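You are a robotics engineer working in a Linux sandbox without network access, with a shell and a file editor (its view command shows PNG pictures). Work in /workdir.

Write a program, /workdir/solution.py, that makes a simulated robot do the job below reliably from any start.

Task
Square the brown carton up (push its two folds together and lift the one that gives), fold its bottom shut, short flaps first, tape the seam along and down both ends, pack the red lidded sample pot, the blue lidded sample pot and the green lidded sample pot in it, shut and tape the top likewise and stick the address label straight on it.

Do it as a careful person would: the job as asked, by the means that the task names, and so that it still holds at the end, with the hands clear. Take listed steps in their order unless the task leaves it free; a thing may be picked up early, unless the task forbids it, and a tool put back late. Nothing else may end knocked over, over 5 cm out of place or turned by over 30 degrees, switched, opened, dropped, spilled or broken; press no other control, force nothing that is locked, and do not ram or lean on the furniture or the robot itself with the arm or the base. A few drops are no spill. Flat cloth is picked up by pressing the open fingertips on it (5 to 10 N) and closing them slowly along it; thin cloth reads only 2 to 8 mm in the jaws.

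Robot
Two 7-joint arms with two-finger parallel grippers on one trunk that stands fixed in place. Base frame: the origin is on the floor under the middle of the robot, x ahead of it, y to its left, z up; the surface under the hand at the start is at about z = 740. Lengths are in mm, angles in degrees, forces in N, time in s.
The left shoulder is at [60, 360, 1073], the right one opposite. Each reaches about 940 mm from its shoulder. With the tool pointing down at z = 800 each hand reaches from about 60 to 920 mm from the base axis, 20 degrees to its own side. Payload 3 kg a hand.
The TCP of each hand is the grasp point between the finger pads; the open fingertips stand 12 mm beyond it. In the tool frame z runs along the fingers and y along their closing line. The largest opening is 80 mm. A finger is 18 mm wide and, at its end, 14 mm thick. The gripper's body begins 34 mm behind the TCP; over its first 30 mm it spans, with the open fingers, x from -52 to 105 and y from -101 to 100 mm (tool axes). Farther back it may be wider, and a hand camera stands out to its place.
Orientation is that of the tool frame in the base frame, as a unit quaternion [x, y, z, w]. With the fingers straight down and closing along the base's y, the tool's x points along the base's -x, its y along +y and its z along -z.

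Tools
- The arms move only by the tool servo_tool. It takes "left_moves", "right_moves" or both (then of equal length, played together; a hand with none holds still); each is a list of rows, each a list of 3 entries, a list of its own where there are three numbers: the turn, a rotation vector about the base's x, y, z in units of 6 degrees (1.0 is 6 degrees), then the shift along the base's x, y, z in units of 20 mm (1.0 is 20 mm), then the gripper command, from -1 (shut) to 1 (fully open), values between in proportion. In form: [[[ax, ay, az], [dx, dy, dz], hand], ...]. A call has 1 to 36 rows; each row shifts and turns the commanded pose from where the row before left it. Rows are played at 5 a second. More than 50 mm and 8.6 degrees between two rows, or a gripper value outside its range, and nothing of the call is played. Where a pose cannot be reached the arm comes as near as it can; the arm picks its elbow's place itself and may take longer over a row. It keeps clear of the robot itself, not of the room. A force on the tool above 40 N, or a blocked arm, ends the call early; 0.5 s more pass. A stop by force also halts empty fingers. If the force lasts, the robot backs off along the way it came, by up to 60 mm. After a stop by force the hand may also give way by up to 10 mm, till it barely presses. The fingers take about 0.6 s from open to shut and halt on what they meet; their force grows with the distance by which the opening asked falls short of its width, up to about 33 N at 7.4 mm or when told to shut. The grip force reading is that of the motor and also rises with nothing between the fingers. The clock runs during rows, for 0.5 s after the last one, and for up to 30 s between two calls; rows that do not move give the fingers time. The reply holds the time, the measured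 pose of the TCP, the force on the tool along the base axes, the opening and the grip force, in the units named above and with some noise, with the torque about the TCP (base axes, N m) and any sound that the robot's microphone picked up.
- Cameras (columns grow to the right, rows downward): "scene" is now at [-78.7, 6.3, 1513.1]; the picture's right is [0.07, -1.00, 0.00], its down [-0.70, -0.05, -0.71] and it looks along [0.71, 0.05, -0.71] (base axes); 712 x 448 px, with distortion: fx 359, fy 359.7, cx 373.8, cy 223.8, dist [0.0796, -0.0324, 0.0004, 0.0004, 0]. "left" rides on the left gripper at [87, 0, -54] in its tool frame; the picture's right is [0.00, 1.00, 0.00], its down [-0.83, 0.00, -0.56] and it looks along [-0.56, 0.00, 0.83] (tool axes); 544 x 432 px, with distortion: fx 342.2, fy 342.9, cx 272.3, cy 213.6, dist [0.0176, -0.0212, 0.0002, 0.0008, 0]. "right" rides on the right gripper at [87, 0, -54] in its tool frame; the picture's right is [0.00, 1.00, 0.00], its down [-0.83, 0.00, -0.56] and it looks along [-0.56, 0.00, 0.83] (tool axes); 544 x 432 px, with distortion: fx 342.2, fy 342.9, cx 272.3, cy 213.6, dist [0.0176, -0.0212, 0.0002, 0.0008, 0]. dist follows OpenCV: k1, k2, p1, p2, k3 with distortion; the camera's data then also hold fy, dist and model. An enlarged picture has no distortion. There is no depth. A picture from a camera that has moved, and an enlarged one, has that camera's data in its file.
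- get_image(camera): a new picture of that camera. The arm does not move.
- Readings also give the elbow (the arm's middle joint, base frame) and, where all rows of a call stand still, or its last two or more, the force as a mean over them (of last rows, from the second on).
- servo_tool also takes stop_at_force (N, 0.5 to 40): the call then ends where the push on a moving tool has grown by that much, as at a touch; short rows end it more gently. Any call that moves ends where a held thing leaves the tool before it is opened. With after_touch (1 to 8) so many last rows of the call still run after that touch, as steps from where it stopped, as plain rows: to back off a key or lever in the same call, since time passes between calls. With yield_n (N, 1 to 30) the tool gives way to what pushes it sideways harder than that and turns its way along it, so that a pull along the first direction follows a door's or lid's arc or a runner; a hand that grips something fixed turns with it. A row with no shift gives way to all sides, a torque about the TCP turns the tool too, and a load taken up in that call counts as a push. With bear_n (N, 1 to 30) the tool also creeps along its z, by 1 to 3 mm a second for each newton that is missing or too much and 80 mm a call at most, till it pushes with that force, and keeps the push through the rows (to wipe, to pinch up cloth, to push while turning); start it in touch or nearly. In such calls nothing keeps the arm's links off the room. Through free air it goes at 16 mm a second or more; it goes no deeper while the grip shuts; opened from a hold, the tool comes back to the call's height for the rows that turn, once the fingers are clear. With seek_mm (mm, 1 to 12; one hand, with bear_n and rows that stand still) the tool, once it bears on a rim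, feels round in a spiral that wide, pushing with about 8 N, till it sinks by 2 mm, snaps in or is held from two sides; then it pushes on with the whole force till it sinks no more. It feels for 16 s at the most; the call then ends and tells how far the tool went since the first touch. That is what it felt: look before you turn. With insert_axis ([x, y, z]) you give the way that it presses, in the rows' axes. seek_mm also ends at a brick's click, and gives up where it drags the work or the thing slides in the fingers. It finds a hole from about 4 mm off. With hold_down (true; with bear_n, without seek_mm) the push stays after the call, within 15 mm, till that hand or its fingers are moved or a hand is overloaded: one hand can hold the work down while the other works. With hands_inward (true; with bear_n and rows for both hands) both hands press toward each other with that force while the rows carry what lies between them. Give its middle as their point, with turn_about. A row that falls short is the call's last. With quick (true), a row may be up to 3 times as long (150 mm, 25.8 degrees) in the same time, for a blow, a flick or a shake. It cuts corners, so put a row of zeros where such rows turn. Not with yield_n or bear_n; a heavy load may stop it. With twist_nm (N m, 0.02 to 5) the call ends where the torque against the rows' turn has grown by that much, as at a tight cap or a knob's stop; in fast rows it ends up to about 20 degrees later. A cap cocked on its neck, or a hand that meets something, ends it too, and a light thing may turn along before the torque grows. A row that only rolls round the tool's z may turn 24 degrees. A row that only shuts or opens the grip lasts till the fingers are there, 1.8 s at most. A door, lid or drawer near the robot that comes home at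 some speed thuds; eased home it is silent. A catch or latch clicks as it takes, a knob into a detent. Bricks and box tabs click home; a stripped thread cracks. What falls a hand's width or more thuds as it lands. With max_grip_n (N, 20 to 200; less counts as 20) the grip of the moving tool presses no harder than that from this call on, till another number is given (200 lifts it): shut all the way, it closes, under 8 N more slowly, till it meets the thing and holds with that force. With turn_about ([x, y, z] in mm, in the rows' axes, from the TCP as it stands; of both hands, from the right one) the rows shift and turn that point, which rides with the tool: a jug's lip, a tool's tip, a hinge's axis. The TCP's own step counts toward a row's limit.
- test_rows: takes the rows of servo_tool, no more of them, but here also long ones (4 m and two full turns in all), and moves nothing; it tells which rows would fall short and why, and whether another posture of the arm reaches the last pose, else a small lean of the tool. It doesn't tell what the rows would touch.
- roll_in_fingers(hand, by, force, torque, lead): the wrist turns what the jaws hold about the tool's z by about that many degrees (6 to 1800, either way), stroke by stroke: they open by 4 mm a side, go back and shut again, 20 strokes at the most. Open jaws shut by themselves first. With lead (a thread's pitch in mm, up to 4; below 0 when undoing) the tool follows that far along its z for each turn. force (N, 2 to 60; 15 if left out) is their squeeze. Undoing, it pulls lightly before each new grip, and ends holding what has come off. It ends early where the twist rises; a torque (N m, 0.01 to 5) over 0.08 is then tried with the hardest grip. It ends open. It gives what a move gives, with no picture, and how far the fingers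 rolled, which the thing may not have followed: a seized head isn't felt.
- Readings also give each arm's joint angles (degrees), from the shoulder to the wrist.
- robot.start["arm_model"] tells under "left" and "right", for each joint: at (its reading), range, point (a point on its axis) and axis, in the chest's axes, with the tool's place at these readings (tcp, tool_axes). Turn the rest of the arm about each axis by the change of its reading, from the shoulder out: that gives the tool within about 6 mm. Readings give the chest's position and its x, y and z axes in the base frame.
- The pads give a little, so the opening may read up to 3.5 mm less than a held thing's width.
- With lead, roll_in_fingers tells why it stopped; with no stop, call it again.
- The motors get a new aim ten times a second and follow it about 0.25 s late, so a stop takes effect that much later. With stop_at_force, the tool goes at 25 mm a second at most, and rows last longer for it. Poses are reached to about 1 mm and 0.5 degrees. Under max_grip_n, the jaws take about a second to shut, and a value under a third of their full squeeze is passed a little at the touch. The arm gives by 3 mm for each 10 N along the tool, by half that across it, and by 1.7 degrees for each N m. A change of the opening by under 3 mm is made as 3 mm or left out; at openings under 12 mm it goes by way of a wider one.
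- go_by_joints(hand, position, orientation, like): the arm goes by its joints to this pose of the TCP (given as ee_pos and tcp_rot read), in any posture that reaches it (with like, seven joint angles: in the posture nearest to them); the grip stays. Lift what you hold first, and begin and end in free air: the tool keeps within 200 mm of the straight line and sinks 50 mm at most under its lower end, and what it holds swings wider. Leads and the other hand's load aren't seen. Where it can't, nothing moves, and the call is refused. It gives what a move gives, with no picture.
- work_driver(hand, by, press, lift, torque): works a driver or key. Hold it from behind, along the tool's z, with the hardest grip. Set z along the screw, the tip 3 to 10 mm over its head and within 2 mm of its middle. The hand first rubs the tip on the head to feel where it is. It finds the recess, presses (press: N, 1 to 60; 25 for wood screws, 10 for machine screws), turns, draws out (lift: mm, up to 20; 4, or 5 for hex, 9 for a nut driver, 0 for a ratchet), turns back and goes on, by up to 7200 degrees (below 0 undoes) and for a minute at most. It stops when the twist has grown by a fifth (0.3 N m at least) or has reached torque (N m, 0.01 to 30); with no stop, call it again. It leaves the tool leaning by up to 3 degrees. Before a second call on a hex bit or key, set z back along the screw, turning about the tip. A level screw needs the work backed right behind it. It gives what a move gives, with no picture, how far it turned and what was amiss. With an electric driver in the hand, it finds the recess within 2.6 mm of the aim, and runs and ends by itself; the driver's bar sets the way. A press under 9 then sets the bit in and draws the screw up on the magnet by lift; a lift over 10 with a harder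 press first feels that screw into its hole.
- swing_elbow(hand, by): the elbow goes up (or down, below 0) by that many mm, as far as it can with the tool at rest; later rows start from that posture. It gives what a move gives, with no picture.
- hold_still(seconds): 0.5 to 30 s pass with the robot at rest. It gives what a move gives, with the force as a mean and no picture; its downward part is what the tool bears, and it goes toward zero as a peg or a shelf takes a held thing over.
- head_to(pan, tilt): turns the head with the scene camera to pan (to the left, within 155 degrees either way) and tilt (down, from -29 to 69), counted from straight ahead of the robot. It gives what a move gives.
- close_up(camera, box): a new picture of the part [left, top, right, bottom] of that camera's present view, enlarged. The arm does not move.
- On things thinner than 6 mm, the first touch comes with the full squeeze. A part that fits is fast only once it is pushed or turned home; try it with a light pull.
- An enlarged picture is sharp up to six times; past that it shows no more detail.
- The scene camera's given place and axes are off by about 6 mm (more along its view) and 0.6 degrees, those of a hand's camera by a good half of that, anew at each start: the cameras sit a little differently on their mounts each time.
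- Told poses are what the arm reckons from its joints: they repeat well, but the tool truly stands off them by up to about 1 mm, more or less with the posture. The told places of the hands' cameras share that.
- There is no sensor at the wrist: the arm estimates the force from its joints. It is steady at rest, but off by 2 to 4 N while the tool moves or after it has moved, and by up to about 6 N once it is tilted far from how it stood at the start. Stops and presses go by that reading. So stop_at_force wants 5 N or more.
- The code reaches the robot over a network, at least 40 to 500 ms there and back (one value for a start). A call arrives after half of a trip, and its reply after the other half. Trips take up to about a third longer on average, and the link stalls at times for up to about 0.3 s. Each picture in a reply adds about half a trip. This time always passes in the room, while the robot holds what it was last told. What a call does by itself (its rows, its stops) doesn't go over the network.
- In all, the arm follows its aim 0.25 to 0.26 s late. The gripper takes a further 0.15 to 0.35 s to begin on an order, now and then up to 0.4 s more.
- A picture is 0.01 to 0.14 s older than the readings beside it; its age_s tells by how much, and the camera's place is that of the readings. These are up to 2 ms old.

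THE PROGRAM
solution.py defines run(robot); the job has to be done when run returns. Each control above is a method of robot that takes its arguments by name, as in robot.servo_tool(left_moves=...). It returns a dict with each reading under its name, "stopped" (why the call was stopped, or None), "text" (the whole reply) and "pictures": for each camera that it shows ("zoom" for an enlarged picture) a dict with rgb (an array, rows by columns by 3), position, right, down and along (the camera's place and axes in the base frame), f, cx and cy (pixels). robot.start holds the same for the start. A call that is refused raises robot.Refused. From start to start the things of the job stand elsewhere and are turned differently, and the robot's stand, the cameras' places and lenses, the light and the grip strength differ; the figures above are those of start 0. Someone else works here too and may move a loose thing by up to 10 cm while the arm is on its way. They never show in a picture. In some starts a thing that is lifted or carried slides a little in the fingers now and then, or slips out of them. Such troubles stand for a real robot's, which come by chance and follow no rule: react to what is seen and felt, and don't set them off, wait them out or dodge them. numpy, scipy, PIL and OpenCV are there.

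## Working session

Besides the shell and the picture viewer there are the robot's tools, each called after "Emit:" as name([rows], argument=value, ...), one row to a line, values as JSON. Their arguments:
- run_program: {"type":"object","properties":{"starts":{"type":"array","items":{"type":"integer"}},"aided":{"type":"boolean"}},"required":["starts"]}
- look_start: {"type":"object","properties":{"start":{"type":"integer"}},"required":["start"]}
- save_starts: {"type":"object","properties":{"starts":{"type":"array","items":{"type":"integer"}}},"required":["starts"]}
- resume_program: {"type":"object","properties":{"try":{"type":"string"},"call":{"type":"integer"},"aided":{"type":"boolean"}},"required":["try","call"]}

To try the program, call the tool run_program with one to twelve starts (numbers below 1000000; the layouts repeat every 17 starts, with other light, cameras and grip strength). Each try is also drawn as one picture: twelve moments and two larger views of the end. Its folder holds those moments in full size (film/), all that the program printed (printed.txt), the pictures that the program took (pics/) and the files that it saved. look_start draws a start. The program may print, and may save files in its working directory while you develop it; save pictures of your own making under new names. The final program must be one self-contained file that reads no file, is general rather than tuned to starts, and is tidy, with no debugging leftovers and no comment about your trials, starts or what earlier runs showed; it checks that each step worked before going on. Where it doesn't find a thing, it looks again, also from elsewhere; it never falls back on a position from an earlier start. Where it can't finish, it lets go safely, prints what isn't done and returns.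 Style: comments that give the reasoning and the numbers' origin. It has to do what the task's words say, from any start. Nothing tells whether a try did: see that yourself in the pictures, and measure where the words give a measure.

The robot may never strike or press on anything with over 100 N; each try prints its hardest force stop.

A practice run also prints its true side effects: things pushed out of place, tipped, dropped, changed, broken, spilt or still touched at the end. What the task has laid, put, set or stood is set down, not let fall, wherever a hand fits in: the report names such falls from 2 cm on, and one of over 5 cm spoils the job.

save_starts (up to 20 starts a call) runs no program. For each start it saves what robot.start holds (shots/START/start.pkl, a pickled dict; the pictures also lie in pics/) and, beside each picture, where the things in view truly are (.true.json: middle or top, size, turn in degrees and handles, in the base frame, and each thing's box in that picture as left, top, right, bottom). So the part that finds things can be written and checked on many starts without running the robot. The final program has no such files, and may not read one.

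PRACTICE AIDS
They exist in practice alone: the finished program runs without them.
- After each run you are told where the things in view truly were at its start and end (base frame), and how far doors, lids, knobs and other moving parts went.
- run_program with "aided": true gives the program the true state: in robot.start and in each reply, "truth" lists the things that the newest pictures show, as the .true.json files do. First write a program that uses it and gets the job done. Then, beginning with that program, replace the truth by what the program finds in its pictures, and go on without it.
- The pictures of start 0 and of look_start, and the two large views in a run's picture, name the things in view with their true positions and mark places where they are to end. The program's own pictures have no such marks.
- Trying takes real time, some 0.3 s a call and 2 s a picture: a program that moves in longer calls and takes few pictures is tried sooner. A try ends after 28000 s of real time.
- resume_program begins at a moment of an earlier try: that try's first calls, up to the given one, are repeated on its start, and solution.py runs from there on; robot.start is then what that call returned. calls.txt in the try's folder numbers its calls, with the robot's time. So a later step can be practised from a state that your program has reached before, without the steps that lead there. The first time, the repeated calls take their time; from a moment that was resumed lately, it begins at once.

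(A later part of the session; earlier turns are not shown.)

```bash
cd /workdir && sed -n 1306,1480p solution.py; sed -n 1740,1795p solution.py
```

```text
    def turn_over(self):
        station, half = self.station, WIDTH / 2 + CARD
        end_z = TABLE + LENGTH / 2 + CARD
        if self.carton.rests_on == 'flaps':
            carton = self.carton
            self.expected = Carton(station.x + 45, station.y, 0.0, 'end', **ALL_SHUT)
            self.tumble((carton.x, carton.y, CREASE_Z['flaps'] - LONG_CREASE, carton.yaw),
                        (station.x + 45, station.y, end_z, 0), half, (0, 0), -45, 925)
            self.look(self.expected)
        if self.carton.rests_on == 'end':
            carton = self.carton
            self.expected = Carton(station.x, station.y, station.yaw, 'bottom')
            self.tumble((carton.x, carton.y, end_z, carton.yaw),
                        (station.x, station.y, CREASE_Z['bottom'] - LONG_CREASE, station.yaw),
                        half, (-30, 35), -55, 925)
            self.look(self.expected)
        require(self.carton.rests_on == 'bottom', 'the carton did not turn over')

    # ---- flaps

    def fold_bottom_ends(self):
        """Folds both short flaps in and on into the empty carton, so far that they spring back to level.
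        The carton stands crosswise: each hand pushes with its inner finger."""
        arms, frame = self.arms, self.top_frame()
        crease = SHORT_CREASE - LONG_CREASE

        def pose(side, inward, z):
            return frame.tips((-8, side * (HALF_L - inward), crease + z), DOWN, 80)

        arms.both(pose, [(-110, 140), (-75, 45)])
        arms.both(pose, [(41 * sind(a) - 55, 41 * cosd(a) + 1) for a in steps(0, 88, 8)])
        arms.both(pose, [(-14, -22), (-24, -41), (-38, -42)], step=5)
        arms.both(pose, [(-24, -41), (-14, -22), (-16, 10), (-25, 95)], step=12)
        arms.both(pose, [(-70, 150)])
        carton = self.look(replace(self.carton, far=SHUT, near=SHUT), flaps=('far', 'near'))
        require(min(carton.far, carton.near) > 70, 'a short flap stayed up')
        self.carton = replace(carton, far=SHUT, near=SHUT)

    @staticmethod
    def end_pose(frame, side, length, z, gap, lean):
        """The left hand at the far end or the right one at the near end, its inner pad at that length."""
        return frame.tips((side * (length + gap / 2), 0, z), leaning(side, lean, -side * Y), gap)

    def splay(self):
        """Bends all four top flaps far outward, so that they stay out of the gripper's way. Opposite flaps
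        are pushed together, which keeps the light carton in its place."""
        arms, frame = self.arms, self.top_frame()
        crease = SHORT_CREASE - LONG_CREASE

        def long(side, angle, off=0.0, up=0.0):
            y = HALF_W + 52 * sind(angle) - CARD / 2 * cosd(angle)
            z = 52 * cosd(angle) + CARD / 2 * sind(angle)
            corner = np.interp(angle, [125, 155], [-FINGER, FINGER])
            return frame.tips((0, side * (y + off), z + up), leaning(side, 50, -side * Y), 50, x=corner)

        def short(side, length, z):
            return self.end_pose(frame, side, length, z + FINGER * sind(20), 44, 20)

        self.expected = replace(self.carton, far=-54.0, near=-54.0, left=-64.0, right=-64.0)
        arms.both(long, [(0, 60, 110), (0, 20, 70), (0, -18, 30)])
        arms.both(long, [(0, -20, 0)], step=10)
        arms.both(long, steps(0, 126, 6))
        arms.both(long, list(steps(120, 40, 10)) + [(30, 30, 50)])
        arms.both(short, [(93, 150), (93, 85)])
        arms.both(short, [(93, 36)], step=12)
        arms.both(short, [(HALF_L + 38 * sind(a) - CARD / 2 * cosd(a), crease + 38 * cosd(a) + CARD / 2 * sind(a))
                          for a in steps(0, 90, 9)])
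        arms.both(short, [(139, -16)], step=5)
        arms.both(short, [(139, 0), (130, 35), (115, 130)], step=15)
        self.park()
        carton = self.look(self.expected, flaps=FLAPS)
        require(max(getattr(carton, name) for name in FLAPS) < -40, 'a top flap stayed up')

    def fold_top_ends(self):
        """Brings the short flaps up by their rims and folds them in, as deep as the pots allow."""
        arms, frame = self.arms, self.top_frame()
        crease, start = SHORT_CREASE - LONG_CREASE, min(self.carton.far, self.carton.near, 0)

        def pose(side, length, z, lean=12):
            # The jaws open as the flap folds, which keeps the two grippers' bodies apart.
            gap = np.clip(2 * (102 - length), 0, 80)
            return self.end_pose(frame, side, length + THICK, z + FINGER * sind(lean), gap, lean)

        def rim(side, angle, off=0.0, up=0.0):
            return pose(side, HALF_L - FLAP * sind(angle) + 3 + off, crease + FLAP * cosd(angle) - 15 + up,
                        np.interp(angle, [-50, 0], [28, 15]))

        self.expected = replace(self.carton, far=69.0, near=69.0)
        arms.move(**{hand: shifted(rim(side, start, -20, 130), side * 130 * Y) for hand, side in SIDE.items()})
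        arms.both(rim, [(start, -10, 90), (start, 8, 35)])
        arms.both(rim, [(start, 8)], step=15)
        arms.both(rim, steps(start, 0, 5))
        arms.both(pose, [(HALF_L - 40 * sind(a), crease + np.interp(a, [0, 45], [54, 40]) * cosd(a) + 1)
                         for a in steps(0, 88, 6)])
        arms.both(pose, [(62, crease - 27)], step=5)
        arms.both(pose, [(62, 10), (62, 110)], step=12)
        self.park()
        carton = self.look(self.expected, flaps=('far', 'near'))
        require(min(carton.far, carton.near) > 50, 'a short flap stayed up')

    def long_flap(self, side, angle, along, off=0.0, up=0.0):
        """The pose that holds a long flap at an angle. A flap that leans out is pushed by its rim. From
        upright on, the fingertips roll on one spot of its face, since sliding would drag the carton."""
        lean = np.interp(angle, [-25, 20, 70], [0, 40, 50])
        on_rim = np.interp(angle, [-20, 0], [1, 0])
        corner = np.interp(angle + lean, [85, 95], [-FINGER, FINGER])
        reach = np.interp(angle, [-20, 0, 20], [FLAP, 56, 51 - corner])
        y = HALF_W - reach * sind(angle) + CARD / 2 * cosd(angle)
        z = reach * cosd(angle) + CARD / 2 * sind(angle) - 15 * on_rim
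        return self.top_frame().tips((along, side * (y + off), z + up), leaning(side, lean, side * Y), 36, x=corner)

    def shut_together(self):
        """Folds both long flaps at once near the far end, where a short flap lies under the fingers."""
        arms, start = self.arms, min(self.carton.left, self.carton.right)

        def pose(side, angle, off=0.0, up=0.0):
            return self.long_flap(side, angle, 62, off, up)

        arms.both(pose, [(start, 70, 130), (start, 30, 30)])
        arms.both(pose, [(start, 15 * cosd(start), 15 * sind(start))], step=15)
        arms.both(pose, steps(start, SHUT, 5))
        arms.move(right=pose(-1, SHUT, 0, -5), left=pose(1, SHUT), step=5)
        return 62

    def shut_in_turn(self):
        """The short top flaps spring half open: the right hand keeps both down till the left flap covers them."""
        arms, frame, left = self.arms, self.top_frame(), self.carton.left

        def keep(z, y=-48):
            return frame.tips((0, y, z + SHORT_CREASE - LONG_CREASE + CARD / 2), leaning(-1, 12, -Y), 80, x=FINGER)

        def flap(side, angle, off=0.0, up=0.0):
            return self.long_flap(side, angle, -30 if side > 0 else 62, off, up)

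        arms.move(left=flap(1, left, 50, 190), right=keep(200, -130))
        arms.move(left=flap(1, left, 10, 40), right=keep(60))
        arms.move(left=flap(1, left, 10), right=keep(-4), step=6)
        arms.move(left=[flap(1, a) for a in steps(left, SHUT, 5)] + [flap(1, SHUT, 0, -6)])
        arms.move(right=[keep(30, -58), keep(120, -110)], step=20)
        carton = self.look(replace(self.carton, far=SHUT, near=SHUT, left=SHUT), ['right'], ['right'])
        arms.move(right=[flap(-1, carton.right, 30, 150), flap(-1, carton.right, 10, 50)])
        arms.move(right=flap(-1, carton.right, 10), step=15)
        arms.move(right=[flap(-1, a) for a in steps(carton.right, SHUT, 5)] + [flap(-1, SHUT, 0, -5)])
        return -30

    def hold_seam(self, along):
        """The left hand leaves its flap and takes over both at the near end, which frees the right hand."""
        arms = self.arms

        def pose(y, z, gap):
            return self.top_frame().tips((-70, y, z + CARD / 2), rot(Y, -30) @ DOWN, gap, x=FINGER)

        arms.move(left=[self.long_flap(1, a, along) for a in (70, 50, 30)] + [self.long_flap(1, 20, along, 40, 70)])
        self.look(replace(self.carton, **{**ALL_SHUT, 'left': 40.0}), ['left'], ['left'])
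        arms.move(left=[shifted(pose(150, 190, 80), 30 * X), pose(35, 110, 80)])
        arms.move(left=pose(35, 58, 80), step=20)
        arms.move(left=[pose(5, 38, 80), pose(0, 22, 60), pose(0, 5, 50), pose(0, -8, 50)], step=6)
        arms.move(right=self.long_flap(-1, SHUT, 62, 40, 60), step=15)
        arms.nudge('right', vec(-30, -80, 80))
        carton = self.look(replace(self.carton, **ALL_SHUT), ['right'], ['left', 'right'])
        require(min(carton.left, carton.right) > 60, 'a long flap stayed open')     # it would spring back to 45

    def hold_side(self):
        """The left hand moves out of the gun's way, onto the left flap beside the tape."""
        arms, frame, start = self.arms, self.top_frame(), self.arms.aim['left']

        def pose(off, z):
            return frame.tips((0, 52 + off, z + CARD / 2), leaning(1, 45, Y), 80, x=FINGER)

        arms.move(left=shifted(start, 40 * Z), step=10)
        arms.move(left=[shifted(start, vec(0, 160, 80)), pose(70, 50), pose(0, 12)])
        arms.move(left=pose(0, -8), step=6)

    # ---- tape

        held = Held(0, 0, 0, self.feeder.label(), pinch(feeder, 0, 0, 0, 0, -7))
        arms.go_by_joints('left', lay(8, 150), ELBOW_OUT)
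        for heading, tilt in ((150, 35), (120, 45)):
            arms.move(left=lay(8, 120), right=view_pose(top.point(-10, LABEL_ASIDE, 80), heading, tilt, 260), step=25)
            views = self.eyes.take(['right'])
            seen = self.eyes.in_hand(replace(held, hand=arms.aim['left']), views, range(-12, 13, 6), (-6, 0, 6))
            if seen:
                break
        require(seen, 'the label is not in the hand')
        held = seen
        arms.move(left=lay(8, 70), right=self.dab(80, -110, 120), step=15)
        self.release = None
        arms.move(left=[lay(8, 36), lay(4, 25), lay(1, 19)], step=5)
        arms.move(right=self.dab(38, 12, 25), step=25)
        arms.move(right=self.dab(38, 12, -4), step=5)       # about 9 N
        arms.move(left=[lay(-3, 16, 10)] * 3 + [lay(-19, 18, 10), lay(-33, 26, 10)], step=4)
        arms.move(left=lay(-60, 90, 10), step=20)

    def press_label(self):
        """Dabs the label down from end to end, since wiping would drag the carton, and measures how it lies."""
        arms = self.arms
        self.park('left')
        arms.move(right=self.dab(38, 12, 12), step=8)
        arms.move(right=[self.dab(x, LABEL_ASIDE, z) for x in (38, 12, -12, -38) for z in (12, -4, -4, -4, 12)], step=6)
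        arms.move(right=self.dab(0, -60, 100))
        carton = self.look(self.carton)
        guess = Label(carton.x, carton.y, carton.yaw, CREASE_Z['bottom'] + CARD / 2)
        label = self.eyes.find([guess], self.eyes.take(SIDE), 60, 30)
        require(label, 'the label is not on the carton')
        print(f'The label lies {abs(label.yaw - carton.yaw):.0f} degrees off the line of the carton.')

    def push_back(self):
        """The carton's near end juts over the table's edge; two fingers on its top slide it back."""
        arms, top, by = self.arms, self.top_frame(), FINAL_X - self.carton.x

        def pose(x, z):
            return shifted(top.tips((0, 0, z + CARD / 2), DOWN, 80), x * X)

        self.park('left')
        arms.move(right=[pose(0, 100), pose(0, 15)])
        arms.move(right=[pose(0, -5), pose(by, -5), pose(by, 15)], step=6)       # about 7 N
        self.park()
        require(self.look(replace(self.carton, x=FINAL_X)).x > FINAL_X - 20, 'the carton did not slide')
        self.park()


def run(robot):
    job = Job(robot)
    plan = job.plan()
    for index, (_, step) in enumerate(plan):
        try:
            job.attempt(step)
        except (Failed, robot.Refused) as trouble:
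            print(f'Stopped, as {trouble}. Not done: {"; ".join(name for name, _ in plan[index:])}.')
            return
    print('Done.')
```

```bash
cd /workdir && cmp solution.py solution_v7.py && grep -n -i -E "\b(trial|run[s]? [0-9]|start [0-9]|starts|earlier run|debug|todo|open\(|pickle|truth|sleep)" solution.py; python3 -m pyflakes solution.py 2>&1 | head
```

```text
156:            if line.startswith('heard:'):
864:    """Every step starts from what was last seen and ends with a check, so a failed one can be done again."""
1064:        # Till the mounts are known the views disagree, so each thing starts from the one that shows it best.
python3.13: No module named pyflakes
```

Emit:
run_program(starts=[135,136,137,138,139,140,141,142,143,144])

```text
start 135: the program ran to its end; ended at 929 s after 380 calls; force stops 0; side effects: none; picture: runs/151_start135/film.png
truly, at the start (base frame, mm): brown carton middle [692.0, 73.0, 742.0], turned -87.0 degrees; red lidded sample pot middle [574.0, -241.0, 770.0], turned -90.0 degrees; brown carton inside top [643.0, 70.0, 813.0], turned -87.0 degrees; blue lidded sample pot middle [654.0, -241.0, 770.0], turned -90.0 degrees; green lidded sample pot middle [734.0, -240.0, 770.0], turned -90.0 degrees; address label middle [684.0, 306.0, 823.0], turned -100.0 degrees; label feeder middle [717.0, 300.0, 785.0], turned -100.0 degrees; label board middle [701.0, 303.0, 744.0], turned -100.0 degrees; brown carton left bottom flap middle [604.0, 99.0, 748.0], turned to 0.0 degrees (shut 90.0, open 0.0); brown carton left wall middle [691.0, 103.0, 748.0], turned to 2.0 degrees (shut 90.0, open 0.0); brown carton front bottom flap middle [601.0, 68.0, 742.0], turned to 0.0 degrees (shut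 90.0, open 0.0); brown carton left top flap middle [778.0, 107.0, 748.0], turned to 0.0 degrees (shut 90.0, open 0.0); carton leaflet middle [925.0, 181.0, 873.0], turned -88.0 degrees; red tape gun middle [693.0, -365.0, 777.0], turned 0.0 degrees; brown carton right bottom flap middle [614.0, -101.0, 744.0], turned to -0.0 degrees (shut 90.0, open 0.0); brown carton front top flap middle [784.0, 77.0, 742.0], turned to 0.0 degrees (shut 90.0, open 0.0)
truly, at the end (base frame, mm): brown carton middle [660.0, -94.0, 797.0], turned 179.0 degrees; address label middle [657.0, 7.0, 855.0], turned -91.0 degrees; red tape gun middle [681.0, -366.0, 777.0], turned 0.0 degrees; label feeder middle [717.0, 300.0, 785.0], turned -100.0 degrees; sample board middle [699.0, -326.0, 744.0], turned -90.0 degrees; brown carton front top flap middle [661.0, -58.0, 853.0], turned to 90.2 degrees (shut 90.0, open 0.0); label board middle [701.0, 303.0, 744.0], turned -100.0 degrees; brown carton right top flap middle [593.0, -19.0, 849.0], turned to 89.9 degrees (shut 90.0, open 0.0); brown carton left top flap middle [725.0, -25.0, 849.0], turned to 89.9 degrees (shut 90.0, open 0.0); brown carton right wall middle [557.0, -20.0, 797.0], turned to 87.3 degrees (shut 90.0, open 0.0); brown carton back top flap middle [656.0, 14.0, 853.0], turned to 90.3 degrees (shut 90.0, open 0.0); brown carton back wall middle [657.0, 50.0, 797.0], turned to 92.7 degrees (shut 90.0, open 0.0)
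truly, parts that move: brown carton left bottom flap turns from 90 (shut) to 0 (open) degrees: 0 at the start, 0 to 172 on the way, 89.7 at the end; brown carton left wall turns from 90 (shut) to 0 (open) degrees: 2 at the start, 2 to 135 on the way, 87.3 at the end; brown carton front bottom flap turns from 90 (shut) to 0 (open) degrees: 0 at the start, 0 to 90.4 on the way, 90 at the end; brown carton left top flap turns from 90 (shut) to 0 (open) degrees: 0 at the start, -107.5 to 135.7 on the way, 89.9 at the end; brown carton right bottom flap turns from 90 (shut) to 0 (open) degrees: -0 at the start, -0 to 172 on the way, 89.7 at the end; brown carton front top flap turns from 90 (shut) to 0 (open) degrees: 0 at the start, -122.4 to 90.3 on the way, 90.2 at the end; brown carton back bottom flap turns from 90 (shut) to 0 (open) degrees: 0 at the start, 0 to 90.4 on the way, 90 at the end; brown carton right wall turns from 90 (shut) to 0 (open) degrees: 2 at the start, 2 to 135 on the way, 87.3 at the end
The tape lies within 1 mm of the seam.
Trying again: the red pot is not in the hand.
The tape lies within 1 mm of the seam.
The label lies 0 degrees off the line of the carton.
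Done.

start 136: the program ran to its end; ended at 926 s after 420 calls; force stops 0; side effects: none; picture: runs/151_start136/film.png
truly, at the start (base frame, mm): brown carton middle [676.0, 52.0, 742.0], turned -86.0 degrees; red lidded sample pot middle [581.0, -239.0, 770.0], turned -89.0 degrees; brown carton inside top [626.0, 49.0, 813.0], turned -86.0 degrees; blue lidded sample pot middle [661.0, -238.0, 770.0], turned -89.0 degrees; green lidded sample pot middle [741.0, -236.0, 770.0], turned -89.0 degrees; address label middle [678.0, 265.0, 823.0], turned -79.0 degrees; label feeder middle [711.0, 271.0, 785.0], turned -79.0 degrees; red tape gun middle [701.0, -362.0, 777.0], turned 1.0 degrees; brown carton right bottom flap middle [600.0, -123.0, 744.0], turned to -0.0 degrees (shut 90.0, open 0.0); label board middle [695.0, 268.0, 744.0], turned -79.0 degrees; sample board middle [708.0, -322.0, 745.0], turned -89.0 degrees; brown carton back bottom flap middle [594.0, -93.0, 751.0], turned to 0.0 degrees (shut 90.0, open 0.0); brown carton left bottom flap middle [587.0, 77.0, 748.0], turned to 0.0 degrees (shut 90.0, open 0.0); brown carton right wall middle [687.0, -117.0, 744.0], turned to 2.0 degrees (shut 90.0, open 0.0); brown carton left wall middle [674.0, 82.0, 748.0], turned to 2.0 degrees (shut 90.0, open 0.0); brown carton back wall middle [685.0, -87.0, 751.0], turned to 178.0 degrees (shut 90.0, open 0.0)
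truly, at the end (base frame, mm): brown carton middle [662.0, -86.0, 797.0], turned 179.0 degrees; address label middle [656.0, 18.0, 855.0], turned -91.0 degrees; red tape gun middle [704.0, -363.0, 777.0], turned 0.0 degrees; label feeder middle [712.0, 271.0, 785.0], turned -79.0 degrees; sample board middle [708.0, -322.0, 744.0], turned -89.0 degrees; brown carton front top flap middle [662.0, -50.0, 853.0], turned to 90.2 degrees (shut 90.0, open 0.0); label board middle [696.0, 268.0, 744.0], turned -79.0 degrees; brown carton right top flap middle [593.0, -12.0, 849.0], turned to 89.9 degrees (shut 90.0, open 0.0); brown carton left top flap middle [725.0, -16.0, 849.0], turned to 89.9 degrees (shut 90.0, open 0.0); brown carton right wall middle [557.0, -13.0, 797.0], turned to 87.2 degrees (shut 90.0, open 0.0); brown carton back top flap middle [656.0, 22.0, 853.0], turned to 90.2 degrees (shut 90.0, open 0.0); brown carton back wall middle [657.0, 58.0, 797.0], turned to 92.8 degrees (shut 90.0, open 0.0)
truly, parts that move: brown carton right bottom flap turns from 90 (shut) to 0 (open) degrees: -0 at the start, -0 to 172 on the way, 89.7 at the end; brown carton back bottom flap turns from 90 (shut) to 0 (open) degrees: 0 at the start, 0 to 90.4 on the way, 90 at the end; brown carton left bottom flap turns from 90 (shut) to 0 (open) degrees: 0 at the start, 0 to 172 on the way, 89.7 at the end; brown carton right wall turns from 90 (shut) to 0 (open) degrees: 2 at the start, 2 to 135 on the way, 87.2 at the end; brown carton left wall turns from 90 (shut) to 0 (open) degrees: 2 at the start, 2 to 135 on the way, 87.2 at the end; brown carton back wall turns from 90 (shut) to 0 (open) degrees: 178 at the start, 45 to 178 on the way, 92.8 at the end; brown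 carton front bottom flap turns from 90 (shut) to 0 (open) degrees: 0 at the start, -0.3 to 90.4 on the way, 90 at the end; brown carton left top flap turns from 90 (shut) to 0 (open) degrees: 0 at the start, -107.3 to 135.1 on the way, 89.9 at the end
The tape lies within 0 mm of the seam.
Trying again: the red pot is not in the hand.
Trying again: the blue pot is not in the hand.
The tape lies within 0 mm of the seam.
The label lies 0 degrees off the line of the carton.
Done.

start 137: the program ran to its end; ended at 928 s after 375 calls; force stops 0; side effects: none; picture: runs/151_start137/film.png
truly, at the start (base frame, mm): brown carton middle [714.0, 65.0, 742.0], turned -94.0 degrees; red lidded sample pot middle [594.0, -214.0, 770.0], turned -96.0 degrees; brown carton inside top [665.0, 68.0, 813.0], turned -94.0 degrees; blue lidded sample pot middle [673.0, -222.0, 770.0], turned -96.0 degrees; green lidded sample pot middle [752.0, -230.0, 770.0], turned -96.0 degrees; address label middle [689.0, 310.0, 823.0], turned -83.0 degrees; brown carton left bottom flap middle [629.0, 101.0, 748.0], turned to 0.0 degrees (shut 90.0, open 0.0); label feeder middle [722.0, 314.0, 785.0], turned -83.0 degrees; brown carton front bottom flap middle [623.0, 71.0, 742.0], turned to 0.0 degrees (shut 90.0, open 0.0); label board middle [706.0, 312.0, 744.0], turned -83.0 degrees; brown carton left wall middle [716.0, 95.0, 748.0], turned to 2.0 degrees (shut 90.0, open 0.0); brown carton back bottom flap middle [613.0, -68.0, 751.0], turned to 0.0 degrees (shut 90.0, open 0.0); brown carton left top flap middle [803.0, 89.0, 748.0], turned to 0.0 degrees (shut 90.0, open 0.0); brown carton front top flap middle [805.0, 58.0, 742.0], turned to 0.0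 degrees (shut 90.0, open 0.0); brown carton back wall middle [704.0, -75.0, 751.0], turned to 178.0 degrees (shut 90.0, open 0.0)
truly, at the end (base frame, mm): brown carton middle [657.0, -65.0, 797.0], turned 175.0 degrees; address label middle [658.0, 40.0, 855.0], turned -94.0 degrees; red tape gun middle [695.0, -351.0, 777.0], turned -6.0 degrees; label feeder middle [723.0, 314.0, 785.0], turned -82.0 degrees; sample board middle [709.0, -312.0, 744.0], turned -96.0 degrees; label board middle [708.0, 312.0, 744.0], turned -82.0 degrees; brown carton front top flap middle [659.0, -29.0, 853.0], turned to 90.2 degrees (shut 90.0, open 0.0); brown carton right top flap middle [593.0, 14.0, 849.0], turned to 89.9 degrees (shut 90.0, open 0.0); brown carton back top flap middle [659.0, 43.0, 853.0], turned to 90.2 degrees (shut 90.0, open 0.0); brown carton back wall middle [661.0, 79.0, 797.0], turned to 92.8 degrees (shut 90.0, open 0.0); brown carton left top flap middle [725.0, 0.0, 849.0], turned to 89.9 degrees (shut 90.0, open 0.0); brown carton right wall middle [557.0, 15.0, 797.0], turned to 87.2 degrees (shut 90.0, open 0.0)
truly, parts that move: brown carton left bottom flap turns from 90 (shut) to 0 (open) degrees: 0 at the start, 0 to 172 on the way, 89.7 at the end; brown carton front bottom flap turns from 90 (shut) to 0 (open) degrees: 0 at the start, -0.2 to 90.4 on the way, 90 at the end; brown carton left wall turns from 90 (shut) to 0 (open) degrees: 2 at the start, 2 to 135 on the way, 87.2 at the end; brown carton back bottom flap turns from 90 (shut) to 0 (open) degrees: 0 at the start, 0 to 90.4 on the way, 90 at the end; brown carton left top flap turns from 90 (shut) to 0 (open) degrees: 0 at the start, -107.1 to 136.2 on the way, 89.9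 at the end; brown carton front top flap turns from 90 (shut) to 0 (open) degrees: 0 at the start, -123.5 to 90.3 on the way, 90.2 at the end; brown carton back wall turns from 90 (shut) to 0 (open) degrees: 178 at the start, 45 to 178 on the way, 92.8 at the end; brown carton right bottom flap turns from 90 (shut) to 0 (open) degrees: -0 at the start, -0 to 172 on the way, 89.7 at the end
The tape lies within 1 mm of the seam.
The tape lies within 0 mm of the seam.
The label lies 0 degrees off the line of the carton.
Done.

start 138: the program ran to its end; ended at 1009 s after 423 calls; force stops 1, the hardest at 45 N; side effects: none; picture: runs/151_start138/film.png
truly, at the start (base frame, mm): brown carton middle [674.0, 77.0, 742.0], turned -83.0 degrees; red lidded sample pot middle [582.0, -216.0, 770.0], turned -93.0 degrees; brown carton inside top [624.0, 71.0, 813.0], turned -83.0 degrees; blue lidded sample pot middle [662.0, -220.0, 770.0], turned -93.0 degrees; green lidded sample pot middle [741.0, -224.0, 770.0], turned -93.0 degrees; address label middle [712.0, 337.0, 823.0], turned -101.0 degrees; brown carton right bottom flap middle [607.0, -102.0, 744.0], turned to -0.0 degrees (shut 90.0, open 0.0); brown carton back bottom flap middle [600.0, -73.0, 751.0], turned to 0.0 degrees (shut 90.0, open 0.0); red tape gun middle [694.0, -347.0, 777.0], turned -3.0 degrees; sample board middle [703.0, -308.0, 744.0], turned -93.0 degrees; brown carton back wall middle [690.0, -62.0, 751.0], turned to 178.0 degrees (shut 90.0, open 0.0); brown carton back top flap middle [781.0, -51.0, 751.0], turned to 0.0 degrees (shut 90.0, open 0.0); brown carton left bottom flap middle [583.0, 97.0, 748.0], turned to 0.0 degrees (shut 90.0, open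 0.0); brown carton front bottom flap middle [583.0, 66.0, 742.0], turned to 0.0 degrees (shut 90.0, open 0.0); label feeder middle [745.0, 331.0, 785.0], turned -101.0 degrees; brown carton left wall middle [670.0, 107.0, 748.0], turned to 2.0 degrees (shut 90.0, open 0.0)
truly, at the end (base frame, mm): brown carton middle [530.0, -82.0, 797.0], turned 140.0 degrees; address label middle [712.0, 337.0, 823.0], turned -101.0 degrees; label feeder middle [745.0, 331.0, 785.0], turned -101.0 degrees; brown carton left top flap middle [623.0, -69.0, 849.0], turned to 90.0 degrees (shut 90.0, open 0.0); brown carton front top flap middle [553.0, -55.0, 853.0], turned to 90.3 degrees (shut 90.0, open 0.0); sample board middle [700.0, -309.0, 744.0], turned -93.0 degrees; label board middle [729.0, 334.0, 744.0], turned -101.0 degrees; brown carton left wall middle [652.0, -91.0, 797.0], turned to 87.2 degrees (shut 90.0, open 0.0); red tape gun middle [772.0, -353.0, 777.0], turned -3.0 degrees; brown carton back top flap middle [594.0, 5.0, 853.0], turned to 90.3 degrees (shut 90.0, open 0.0); brown carton right top flap middle [524.0, 19.0, 849.0], turned to 90.0 degrees (shut 90.0, open 0.0); brown carton right wall middle [496.0, 40.0, 797.0], turned to 87.2 degrees (shut 90.0, open 0.0)
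truly, parts that move: brown carton right bottom flap turns from 90 (shut) to 0 (open) degrees: -0 at the start, -0 to 172 on the way, 89.7 at the end; brown carton back bottom flap turns from 90 (shut) to 0 (open) degrees: 0 at the start, 0 to 90.4 on the way, 90 at the end; brown carton back wall turns from 90 (shut) to 0 (open) degrees: 178 at the start, 45 to 178 on the way, 92.8 at the end; brown carton back top flap turns from 90 (shut) to 0 (open) degrees: 0 at the start, -123.6 to 90.4 on the way, 90.3 at the end; brown carton left bottom flap turns from 90 (shut) to 0 (open) degrees: 0 at the start, 0 to 172 on the way, 89.7 at the end; brown carton front bottom flap turns from 90 (shut) to 0 (open) degrees: 0 at the start, -0.1 to 90.4 on the way, 90 at the end; brown carton left wall turns from 90 (shut) to 0 (open) degrees: 2 at the start, 2 to 135 on the way, 87.2 at the end; brown carton right wall turns from 90 (shut) to 0 (open) degrees: 2 at the start, 2 to 135 on the way, 87.2 at the end
The tape lies within 1 mm of the seam.
Trying again: stopped in row 5 (right hand): the force on the tool passed its limit at 45 N (the readings are from after the stop); the commanded pose is now the measured one.
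Trying again: a pose was out of reach.
Stopped, as a pose was out of reach. Not done: shut and tape the top; lay the label on; press the label down; push the carton back from the edge; leave the tape gun in its place.

start 139: the program ran to its end; ended at 863 s after 370 calls; force stops 0; side effects: none; picture: runs/151_start139/film.png
truly, at the start (base frame, mm): brown carton middle [703.0, 80.0, 742.0], turned -97.0 degrees; red lidded sample pot middle [573.0, -248.0, 769.0], turned -90.0 degrees; brown carton inside top [654.0, 86.0, 813.0], turned -97.0 degrees; blue lidded sample pot middle [653.0, -249.0, 769.0], turned -90.0 degrees; green lidded sample pot middle [733.0, -249.0, 769.0], turned -90.0 degrees; address label middle [633.0, 302.0, 823.0], turned -87.0 degrees; red tape gun middle [691.0, -373.0, 777.0], turned 0.0 degrees; sample board middle [698.0, -334.0, 744.0], turned -90.0 degrees; brown carton right bottom flap middle [594.0, -78.0, 744.0], turned to -0.0 degrees (shut 90.0, open 0.0); brown carton back bottom flap middle [594.0, -47.0, 751.0], turned to 0.0 degrees (shut 90.0, open 0.0); brown carton right wall middle [681.0, -89.0, 744.0], turned to 2.0 degrees (shut 90.0, open 0.0); label feeder middle [666.0, 304.0, 785.0], turned -87.0 degrees; brown carton left bottom flap middle [620.0, 121.0, 748.0], turned to 0.0 degrees (shut 90.0, open 0.0); brown carton back wall middle [685.0, -59.0, 751.0], turned to 178.0 degrees (shut 90.0, open 0.0); brown carton front bottom flap middle [612.0, 92.0, 742.0], turned to 0.0 degrees (shut 90.0, open 0.0); label board middle [650.0, 303.0, 744.0], turned -87.0 degrees
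truly, at the end (base frame, mm): brown carton middle [660.0, -99.0, 797.0], turned 178.0 degrees; address label middle [656.0, 4.0, 855.0], turned -92.0 degrees; label feeder middle [666.0, 304.0, 785.0], turned -87.0 degrees; red tape gun middle [681.0, -372.0, 777.0], turned 0.0 degrees; label board middle [650.0, 303.0, 744.0], turned -87.0 degrees; sample board middle [698.0, -334.0, 744.0], turned -90.0 degrees; brown carton front top flap middle [661.0, -63.0, 853.0], turned to 90.2 degrees (shut 90.0, open 0.0); brown carton right top flap middle [593.0, -24.0, 849.0], turned to 89.9 degrees (shut 90.0, open 0.0); brown carton left top flap middle [725.0, -31.0, 849.0], turned to 89.9 degrees (shut 90.0, open 0.0); brown carton right wall middle [557.0, -24.0, 797.0], turned to 87.3 degrees (shut 90.0, open 0.0); brown carton back top flap middle [656.0, 9.0, 853.0], turned to 90.2 degrees (shut 90.0, open 0.0); brown carton back wall middle [658.0, 45.0, 797.0], turned to 92.7 degrees (shut 90.0, open 0.0)
truly, parts that move: brown carton right bottom flap turns from 90 (shut) to 0 (open) degrees: -0 at the start, -0 to 172 on the way, 89.7 at the end; brown carton back bottom flap turns from 90 (shut) to 0 (open) degrees: 0 at the start, 0 to 90.4 on the way, 90 at the end; brown carton right wall turns from 90 (shut) to 0 (open) degrees: 2 at the start, 2 to 135 on the way, 87.3 at the end; brown carton left bottom flap turns from 90 (shut) to 0 (open) degrees: 0 at the start, 0 to 172 on the way, 89.7 at the end; brown carton back wall turns from 90 (shut) to 0 (open) degrees: 178 at the start, 45 to 178 on the way, 92.7 at the end; brown carton front bottom flap turns from 90 (shut) to 0 (open) degrees: 0 at the start, -0.2 to 90.4 on the way, 90 at the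 end; brown carton left wall turns from 90 (shut) to 0 (open) degrees: 2 at the start, 2 to 135 on the way, 87.3 at the end; brown carton right top flap turns from 90 (shut) to 0 (open) degrees: -0 at the start, -109.6 to 138.8 on the way, 89.9 at the end
The tape lies within 1 mm of the seam.
The tape lies within 0 mm of the seam.
The label lies 0 degrees off the line of the carton.
Done.

start 140: the program ran to its end; ended at 969 s after 374 calls; force stops 0; side effects: none; picture: runs/151_start140/film.png
truly, at the start (base frame, mm): brown carton middle [710.0, 177.0, 742.0], turned -90.0 degrees; red lidded sample pot middle [577.0, -132.0, 770.0], turned -89.0 degrees; brown carton inside top [660.0, 176.0, 813.0], turned -90.0 degrees; blue lidded sample pot middle [657.0, -130.0, 770.0], turned -89.0 degrees; green lidded sample pot middle [737.0, -129.0, 770.0], turned -89.0 degrees; address label middle [690.0, 437.0, 823.0], turned -89.0 degrees; red tape gun middle [698.0, -254.0, 777.0], turned 1.0 degrees; sample board middle [704.0, -214.0, 744.0], turned -89.0 degrees; brown carton right bottom flap middle [623.0, 6.0, 744.0], turned to -0.0 degrees (shut 90.0, open 0.0); brown carton back bottom flap middle [619.0, 36.0, 751.0], turned to 0.0 degrees (shut 90.0, open 0.0); brown carton right wall middle [711.0, 6.0, 744.0], turned to 2.0 degrees (shut 90.0, open 0.0); brown carton back wall middle [711.0, 37.0, 751.0], turned to 178.0 degrees (shut 90.0, open 0.0); brown carton left bottom flap middle [622.0, 206.0, 748.0], turned to 0.0 degrees (shut 90.0, open 0.0); brown carton front bottom flap middle [619.0, 176.0, 742.0], turned to 0.0 degrees (shut 90.0, open 0.0); brown carton right top flap middle [798.0, 7.0, 744.0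], turned to -0.0 degrees (shut 90.0, open 0.0); brown carton back top flap middle [802.0, 37.0, 751.0], turned to 0.0 degrees (shut 90.0, open 0.0)
truly, at the end (base frame, mm): brown carton middle [648.0, 22.0, 797.0], turned 168.0 degrees; address label middle [662.0, 122.0, 855.0], turned -102.0 degrees; label feeder middle [724.0, 437.0, 785.0], turned -89.0 degrees; red tape gun middle [694.0, -249.0, 777.0], turned 1.0 degrees; brown carton back top flap middle [664.0, 129.0, 853.0], turned to 90.2 degrees (shut 90.0, open 0.0); brown carton right top flap middle [596.0, 108.0, 849.0], turned to 89.9 degrees (shut 90.0, open 0.0); label board middle [708.0, 437.0, 744.0], turned -89.0 degrees; brown carton back wall middle [672.0, 164.0, 797.0], turned to 92.8 degrees (shut 90.0, open 0.0); sample board middle [703.0, -215.0, 744.0], turned -89.0 degrees; brown carton right wall middle [560.0, 114.0, 797.0], turned to 87.2 degrees (shut 90.0, open 0.0); brown carton front top flap middle [656.0, 57.0, 853.0], turned to 90.2 degrees (shut 90.0, open 0.0); brown carton left top flap middle [724.0, 78.0, 849.0], turned to 89.9 degrees (shut 90.0, open 0.0); brown carton right bottom flap middle [596.0, 108.0, 745.0], turned to 89.7 degrees (shut 90.0, open 0.0)
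truly, parts that move: brown carton right bottom flap turns from 90 (shut) to 0 (open) degrees: -0 at the start, -0 to 172 on the way, 89.7 at the end; brown carton back bottom flap turns from 90 (shut) to 0 (open) degrees: 0 at the start, 0 to 90.4 on the way, 90 at the end; brown carton right wall turns from 90 (shut) to 0 (open) degrees: 2 at the start, 2 to 135 on the way, 87.2 at the end; brown carton back wall turns from 90 (shut) to 0 (open) degrees: 178 at the start, 45 to 178 on the way, 92.8 at the end; brown carton left bottom flap turns from 90 (shut) to 0 (open) degrees: 0 at the start, 0 to 172 on the way, 89.7 at the end; brown carton front bottom flap turns from 90 (shut) to 0 (open) degrees: 0 at the start, 0 to 90.4 on the way, 90 at the end; brown carton right top flap turns from 90 (shut) to 0 (open) degrees: -0 at the start, -109.4 to 136.1 on the way, 89.9 at the end; brown carton back top flap turns from 90 (shut) to 0 (open) degrees: 0 at the start, -123.6 to 90.4 on the way, 90.2 at the end
The tape lies within 1 mm of the seam.
The tape lies within 0 mm of the seam.
The label lies 0 degrees off the line of the carton.
Done.

start 141: the program ran to its end; ended at 879 s after 373 calls; force stops 0; side effects: none; picture: runs/151_start141/film.png
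truly, at the start (base frame, mm): brown carton middle [716.0, 56.0, 742.0], turned -89.0 degrees; red lidded sample pot middle [574.0, -235.0, 770.0], turned -88.0 degrees; brown carton inside top [667.0, 55.0, 813.0], turned -89.0 degrees; blue lidded sample pot middle [653.0, -232.0, 770.0], turned -88.0 degrees; green lidded sample pot middle [733.0, -229.0, 770.0], turned -88.0 degrees; address label middle [649.0, 270.0, 823.0], turned -73.0 degrees; brown carton left bottom flap middle [629.0, 84.0, 748.0], turned to 0.0 degrees (shut 90.0, open 0.0); label feeder middle [681.0, 279.0, 785.0], turned -73.0 degrees; brown carton front bottom flap middle [625.0, 54.0, 742.0], turned to 0.0 degrees (shut 90.0, open 0.0); brown carton right bottom flap middle [631.0, -116.0, 744.0], turned to -0.0 degrees (shut 90.0, open 0.0); label board middle [665.0, 275.0, 744.0], turned -73.0 degrees; brown carton back bottom flap middle [627.0, -86.0, 751.0], turned to 0.0 degrees (shut 90.0, open 0.0); red tape gun middle [696.0, -355.0, 777.0], turned 2.0 degrees; brown carton left wall middle [716.0, 86.0, 748.0], turned to 2.0 degrees (shut 90.0, open 0.0); sample board middle [702.0, -315.0, 744.0], turned -88.0 degrees; brown carton right wall middle [719.0, -115.0, 744.0], turned to 2.0 degrees (shut 90.0, open 0.0)
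truly, at the end (base frame, mm): brown carton middle [658.0, -83.0, 797.0], turned 177.0 degrees; address label middle [659.0, 17.0, 855.0], turned -94.0 degrees; label feeder middle [680.0, 279.0, 785.0], turned -73.0 degrees; red tape gun middle [691.0, -353.0, 778.0], turned 2.0 degrees; sample board middle [702.0, -316.0, 745.0], turned -88.0 degrees; label board middle [665.0, 275.0, 744.0], turned -73.0 degrees; brown carton front top flap middle [660.0, -47.0, 853.0], turned to 90.2 degrees (shut 90.0, open 0.0); brown carton right top flap middle [593.0, -6.0, 849.0], turned to 89.9 degrees (shut 90.0, open 0.0); brown carton left top flap middle [725.0, -16.0, 849.0], turned to 89.9 degrees (shut 90.0, open 0.0); brown carton right wall middle [557.0, -6.0, 797.0], turned to 87.3 degrees (shut 90.0, open 0.0); brown carton back top flap middle [657.0, 25.0, 853.0], turned to 90.2 degrees (shut 90.0, open 0.0); brown carton back wall middle [659.0, 61.0, 797.0], turned to 92.7 degrees (shut 90.0, open 0.0)
truly, parts that move: brown carton left bottom flap turns from 90 (shut) to 0 (open) degrees: 0 at the start, 0 to 172 on the way, 89.7 at the end; brown carton front bottom flap turns from 90 (shut) to 0 (open) degrees: 0 at the start, 0 to 90.4 on the way, 90 at the end; brown carton right bottom flap turns from 90 (shut) to 0 (open) degrees: -0 at the start, -0 to 172 on the way, 89.7 at the end; brown carton back bottom flap turns from 90 (shut) to 0 (open) degrees: 0 at the start, 0 to 90.4 on the way, 90 at the end; brown carton left wall turns from 90 (shut) to 0 (open) degrees: 2 at the start, 2 to 135 on the way, 87.3 at the end; brown carton right wall turns from 90 (shut) to 0 (open) degrees: 2 at the start, 2 to 135 on the way, 87.3 at the end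; brown carton back wall turns from 90 (shut) to 0 (open) degrees: 178 at the start, 45 to 178 on the way, 92.7 at the end; brown carton left top flap turns from 90 (shut) to 0 (open) degrees: 0 at the start, -105.6 to 132.6 on the way, 89.9 at the end
The tape lies within 1 mm of the seam.
The tape lies within 1 mm of the seam.
The label lies 1 degrees off the line of the carton.
Done.

start 142: the program ran to its end; ended at 835 s after 373 calls; force stops 0; side effects: none; picture: runs/151_start142/film.png
truly, at the start (base frame, mm): brown carton middle [690.0, 52.0, 742.0], turned -93.0 degrees; red lidded sample pot middle [574.0, -245.0, 770.0], turned -87.0 degrees; brown carton inside top [641.0, 54.0, 813.0], turned -93.0 degrees; blue lidded sample pot middle [654.0, -240.0, 770.0], turned -87.0 degrees; green lidded sample pot middle [734.0, -236.0, 770.0], turned -87.0 degrees; address label middle [723.0, 316.0, 823.0], turned -128.0 degrees; label feeder middle [749.0, 296.0, 785.0], turned -128.0 degrees; brown carton left bottom flap middle [605.0, 86.0, 748.0], turned to 0.0 degrees (shut 90.0, open 0.0); red tape gun middle [699.0, -362.0, 777.0], turned 3.0 degrees; brown carton right bottom flap middle [595.0, -114.0, 744.0], turned to -0.0 degrees (shut 90.0, open 0.0); sample board middle [704.0, -322.0, 744.0], turned -87.0 degrees; brown carton back bottom flap middle [593.0, -83.0, 751.0], turned to 0.0 degrees (shut 90.0, open 0.0); brown carton front bottom flap middle [599.0, 56.0, 742.0], turned to 0.0 degrees (shut 90.0, open 0.0); label board middle [737.0, 306.0, 744.0], turned -128.0 degrees; brown carton left wall middle [692.0, 82.0, 748.0], turned to 2.0 degrees (shut 90.0, open 0.0); brown carton right wall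 middle [682.0, -118.0, 744.0], turned to 2.0 degrees (shut 90.0, open 0.0)
truly, at the end (base frame, mm): brown carton middle [663.0, -90.0, 797.0], turned 179.0 degrees; address label middle [659.0, 12.0, 855.0], turned -92.0 degrees; red tape gun middle [690.0, -359.0, 777.0], turned 3.0 degrees; label feeder middle [749.0, 296.0, 785.0], turned -128.0 degrees; sample board middle [704.0, -323.0, 744.0], turned -87.0 degrees; brown carton front top flap middle [663.0, -55.0, 853.0], turned to 90.2 degrees (shut 90.0, open 0.0); label board middle [737.0, 306.0, 744.0], turned -128.0 degrees; brown carton right top flap middle [595.0, -16.0, 849.0], turned to 89.9 degrees (shut 90.0, open 0.0); brown carton left top flap middle [727.0, -21.0, 849.0], turned to 89.9 degrees (shut 90.0, open 0.0); brown carton right wall middle [559.0, -17.0, 797.0], turned to 87.3 degrees (shut 90.0, open 0.0); brown carton back top flap middle [658.0, 18.0, 853.0], turned to 90.3 degrees (shut 90.0, open 0.0); brown carton back wall middle [659.0, 53.0, 797.0], turned to 92.7 degrees (shut 90.0, open 0.0)
truly, parts that move: brown carton left bottom flap turns from 90 (shut) to 0 (open) degrees: 0 at the start, 0 to 172 on the way, 89.7 at the end; brown carton right bottom flap turns from 90 (shut) to 0 (open) degrees: -0 at the start, -0 to 172 on the way, 89.7 at the end; brown carton back bottom flap turns from 90 (shut) to 0 (open) degrees: 0 at the start, 0 to 90.4 on the way, 90 at the end; brown carton front bottom flap turns from 90 (shut) to 0 (open) degrees: 0 at the start, -0.1 to 90.4 on the way, 90 at the end; brown carton left wall turns from 90 (shut) to 0 (open) degrees: 2 at the start, 2 to 135 on the way, 87.3 at the end; brown carton right wall turns from 90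 (shut) to 0 (open) degrees: 2 at the start, 2 to 135 on the way, 87.3 at the end; brown carton back wall turns from 90 (shut) to 0 (open) degrees: 178 at the start, 45 to 178 on the way, 92.7 at the end; brown carton right top flap turns from 90 (shut) to 0 (open) degrees: -0 at the start, -108.9 to 139.1 on the way, 89.9 at the end
The tape lies within 0 mm of the seam.
The tape lies within 1 mm of the seam.
The label lies 1 degrees off the line of the carton.
Done.

start 143: the program ran to its end; ended at 983 s after 382 calls; force stops 0; side effects: none; picture: runs/151_start143/film.png
truly, at the start (base frame, mm): brown carton middle [726.0, 122.0, 742.0], turned -110.0 degrees; red lidded sample pot middle [592.0, -167.0, 770.0], turned -96.0 degrees; brown carton inside top [680.0, 138.0, 813.0], turned -110.0 degrees; blue lidded sample pot middle [672.0, -175.0, 770.0], turned -96.0 degrees; green lidded sample pot middle [751.0, -182.0, 770.0], turned -96.0 degrees; address label middle [698.0, 365.0, 823.0], turned -72.0 degrees; brown carton left bottom flap middle [654.0, 180.0, 748.0], turned to 0.0 degrees (shut 90.0, open 0.0); label feeder middle [729.0, 375.0, 785.0], turned -72.0 degrees; brown carton front bottom flap middle [640.0, 152.0, 742.0], turned to 0.0 degrees (shut 90.0, open 0.0); label board middle [714.0, 370.0, 744.0], turned -72.0 degrees; brown carton right bottom flap middle [587.0, -9.0, 744.0], turned to -0.0 degrees (shut 90.0, open 0.0); brown carton left wall middle [736.0, 150.0, 748.0], turned to 2.0 degrees (shut 90.0, open 0.0); red tape gun middle [698.0, -302.0, 777.0], turned -5.0 degrees; brown carton back bottom flap middle [593.0, 21.0, 751.0], turned to 0.0 degrees (shut 90.0, open 0.0); sample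 board middle [708.0, -263.0, 744.0], turned -96.0 degrees; brown carton right wall middle [669.0, -39.0, 744.0], turned to 2.0 degrees (shut 90.0, open 0.0)
truly, at the end (base frame, mm): brown carton middle [648.0, -15.0, 797.0], turned 169.0 degrees; address label middle [663.0, 82.0, 855.0], turned -101.0 degrees; label feeder middle [730.0, 375.0, 785.0], turned -72.0 degrees; red tape gun middle [700.0, -305.0, 778.0], turned -6.0 degrees; label board middle [714.0, 370.0, 744.0], turned -72.0 degrees; sample board middle [709.0, -264.0, 745.0], turned -96.0 degrees; brown carton back top flap middle [662.0, 92.0, 853.0], turned to 90.2 degrees (shut 90.0, open 0.0); brown carton right top flap middle [593.0, 70.0, 849.0], turned to 89.9 degrees (shut 90.0, open 0.0); brown carton back wall middle [668.0, 127.0, 797.0], turned to 92.8 degrees (shut 90.0, open 0.0); brown carton right wall middle [558.0, 75.0, 797.0], turned to 87.2 degrees (shut 90.0, open 0.0); brown carton front top flap middle [655.0, 20.0, 853.0], turned to 90.1 degrees (shut 90.0, open 0.0); brown carton left top flap middle [723.0, 42.0, 849.0], turned to 89.9 degrees (shut 90.0, open 0.0)
truly, parts that move: brown carton left bottom flap turns from 90 (shut) to 0 (open) degrees: 0 at the start, 0 to 172 on the way, 89.7 at the end; brown carton front bottom flap turns from 90 (shut) to 0 (open) degrees: 0 at the start, 0 to 90.4 on the way, 90 at the end; brown carton right bottom flap turns from 90 (shut) to 0 (open) degrees: -0 at the start, -0 to 172 on the way, 89.7 at the end; brown carton left wall turns from 90 (shut) to 0 (open) degrees: 2 at the start, 2 to 135 on the way, 87.2 at the end; brown carton back bottom flap turns from 90 (shut) to 0 (open) degrees: 0 at the start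, 0 to 90.4 on the way, 90 at the end; brown carton right wall turns from 90 (shut) to 0 (open) degrees: 2 at the start, 2 to 135 on the way, 87.2 at the end; brown carton back wall turns from 90 (shut) to 0 (open) degrees: 178 at the start, 45 to 178 on the way, 92.8 at the end; brown carton right top flap turns from 90 (shut) to 0 (open) degrees: -0 at the start, -110 to 135.5 on the way, 89.9 at the end
The tape lies within 1 mm of the seam.
The tape lies within 0 mm of the seam.
The label lies 1 degrees off the line of the carton.
Done.

start 144: the program ran to its end; ended at 875 s after 376 calls; force stops 0; side effects: none; picture: runs/151_start144/film.png
truly, at the start (base frame, mm): brown carton middle [674.0, 63.0, 742.0], turned -93.0 degrees; red lidded sample pot middle [583.0, -229.0, 770.0], turned -91.0 degrees; brown carton inside top [625.0, 65.0, 813.0], turned -93.0 degrees; blue lidded sample pot middle [663.0, -230.0, 770.0], turned -91.0 degrees; green lidded sample pot middle [743.0, -231.0, 770.0], turned -91.0 degrees; address label middle [691.0, 291.0, 823.0], turned -55.0 degrees; red tape gun middle [700.0, -355.0, 777.0], turned -1.0 degrees; sample board middle [707.0, -316.0, 744.0], turned -91.0 degrees; brown carton right bottom flap middle [579.0, -103.0, 744.0], turned to -0.0 degrees (shut 90.0, open 0.0); brown carton right wall middle [667.0, -107.0, 744.0], turned to 2.0 degrees (shut 90.0, open 0.0); brown carton back bottom flap middle [577.0, -73.0, 751.0], turned to 0.0 degrees (shut 90.0, open 0.0); brown carton back wall middle [668.0, -77.0, 751.0], turned to 178.0 degrees (shut 90.0, open 0.0); brown carton right top flap middle [754.0, -111.0, 744.0], turned to -0.0 degrees (shut 90.0, open 0.0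); brown carton left bottom flap middle [588.0, 97.0, 748.0], turned to 0.0 degrees (shut 90.0, open 0.0); brown carton back top flap middle [759.0, -81.0, 751.0], turned to 0.0 degrees (shut 90.0, open 0.0); brown carton front bottom flap middle [583.0, 67.0, 742.0], turned to 0.0 degrees (shut 90.0, open 0.0)
truly, at the end (base frame, mm): brown carton middle [657.0, -84.0, 797.0], turned 177.0 degrees; address label middle [657.0, 19.0, 855.0], turned -94.0 degrees; label feeder middle [717.0, 310.0, 785.0], turned -55.0 degrees; red tape gun middle [698.0, -353.0, 777.0], turned -1.0 degrees; sample board middle [707.0, -316.0, 744.0], turned -91.0 degrees; label board middle [704.0, 300.0, 744.0], turned -55.0 degrees; brown carton front top flap middle [659.0, -48.0, 853.0], turned to 90.2 degrees (shut 90.0, open 0.0); brown carton right top flap middle [592.0, -7.0, 849.0], turned to 89.9 degrees (shut 90.0, open 0.0); brown carton left top flap middle [724.0, -17.0, 849.0], turned to 89.9 degrees (shut 90.0, open 0.0); brown carton right wall middle [556.0, -7.0, 797.0], turned to 87.2 degrees (shut 90.0, open 0.0); brown carton back top flap middle [656.0, 24.0, 853.0], turned to 90.2 degrees (shut 90.0, open 0.0); brown carton back wall middle [658.0, 60.0, 797.0], turned to 92.8 degrees (shut 90.0, open 0.0)
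truly, parts that move: brown carton right bottom flap turns from 90 (shut) to 0 (open) degrees: -0 at the start, -0 to 172 on the way, 89.7 at the end; brown carton right wall turns from 90 (shut) to 0 (open) degrees: 2 at the start, 2 to 135 on the way, 87.2 at the end; brown carton back bottom flap turns from 90 (shut) to 0 (open) degrees: 0 at the start, 0 to 90.4 on the way, 90 at the end; brown carton back wall turns from 90 (shut) to 0 (open) degrees: 178 at the start, 45 to 178 on the way, 92.8 at the end; brown carton right top flap turns from 90 (shut) to 0 (open) degrees: -0 at the start, -109.4 to 136.6 on the way, 89.9 at the end; brown carton left bottom flap turns from 90 (shut) to 0 (open) degrees: 0 at the start, 0 to 172 on the way, 89.7 at the end; brown carton back top flap turns from 90 (shut) to 0 (open) degrees: 0 at the start, -125.7 to 90.4 on the way, 90.2 at the end; brown carton front bottom flap turns from 90 (shut) to 0 (open) degrees: 0 at the start, -0.3 to 90.4 on the way, 90 at the end
The tape lies within 1 mm of the seam.
The tape lies within 0 mm of the seam.
The label lies 1 degrees off the line of the carton.
Done.
```

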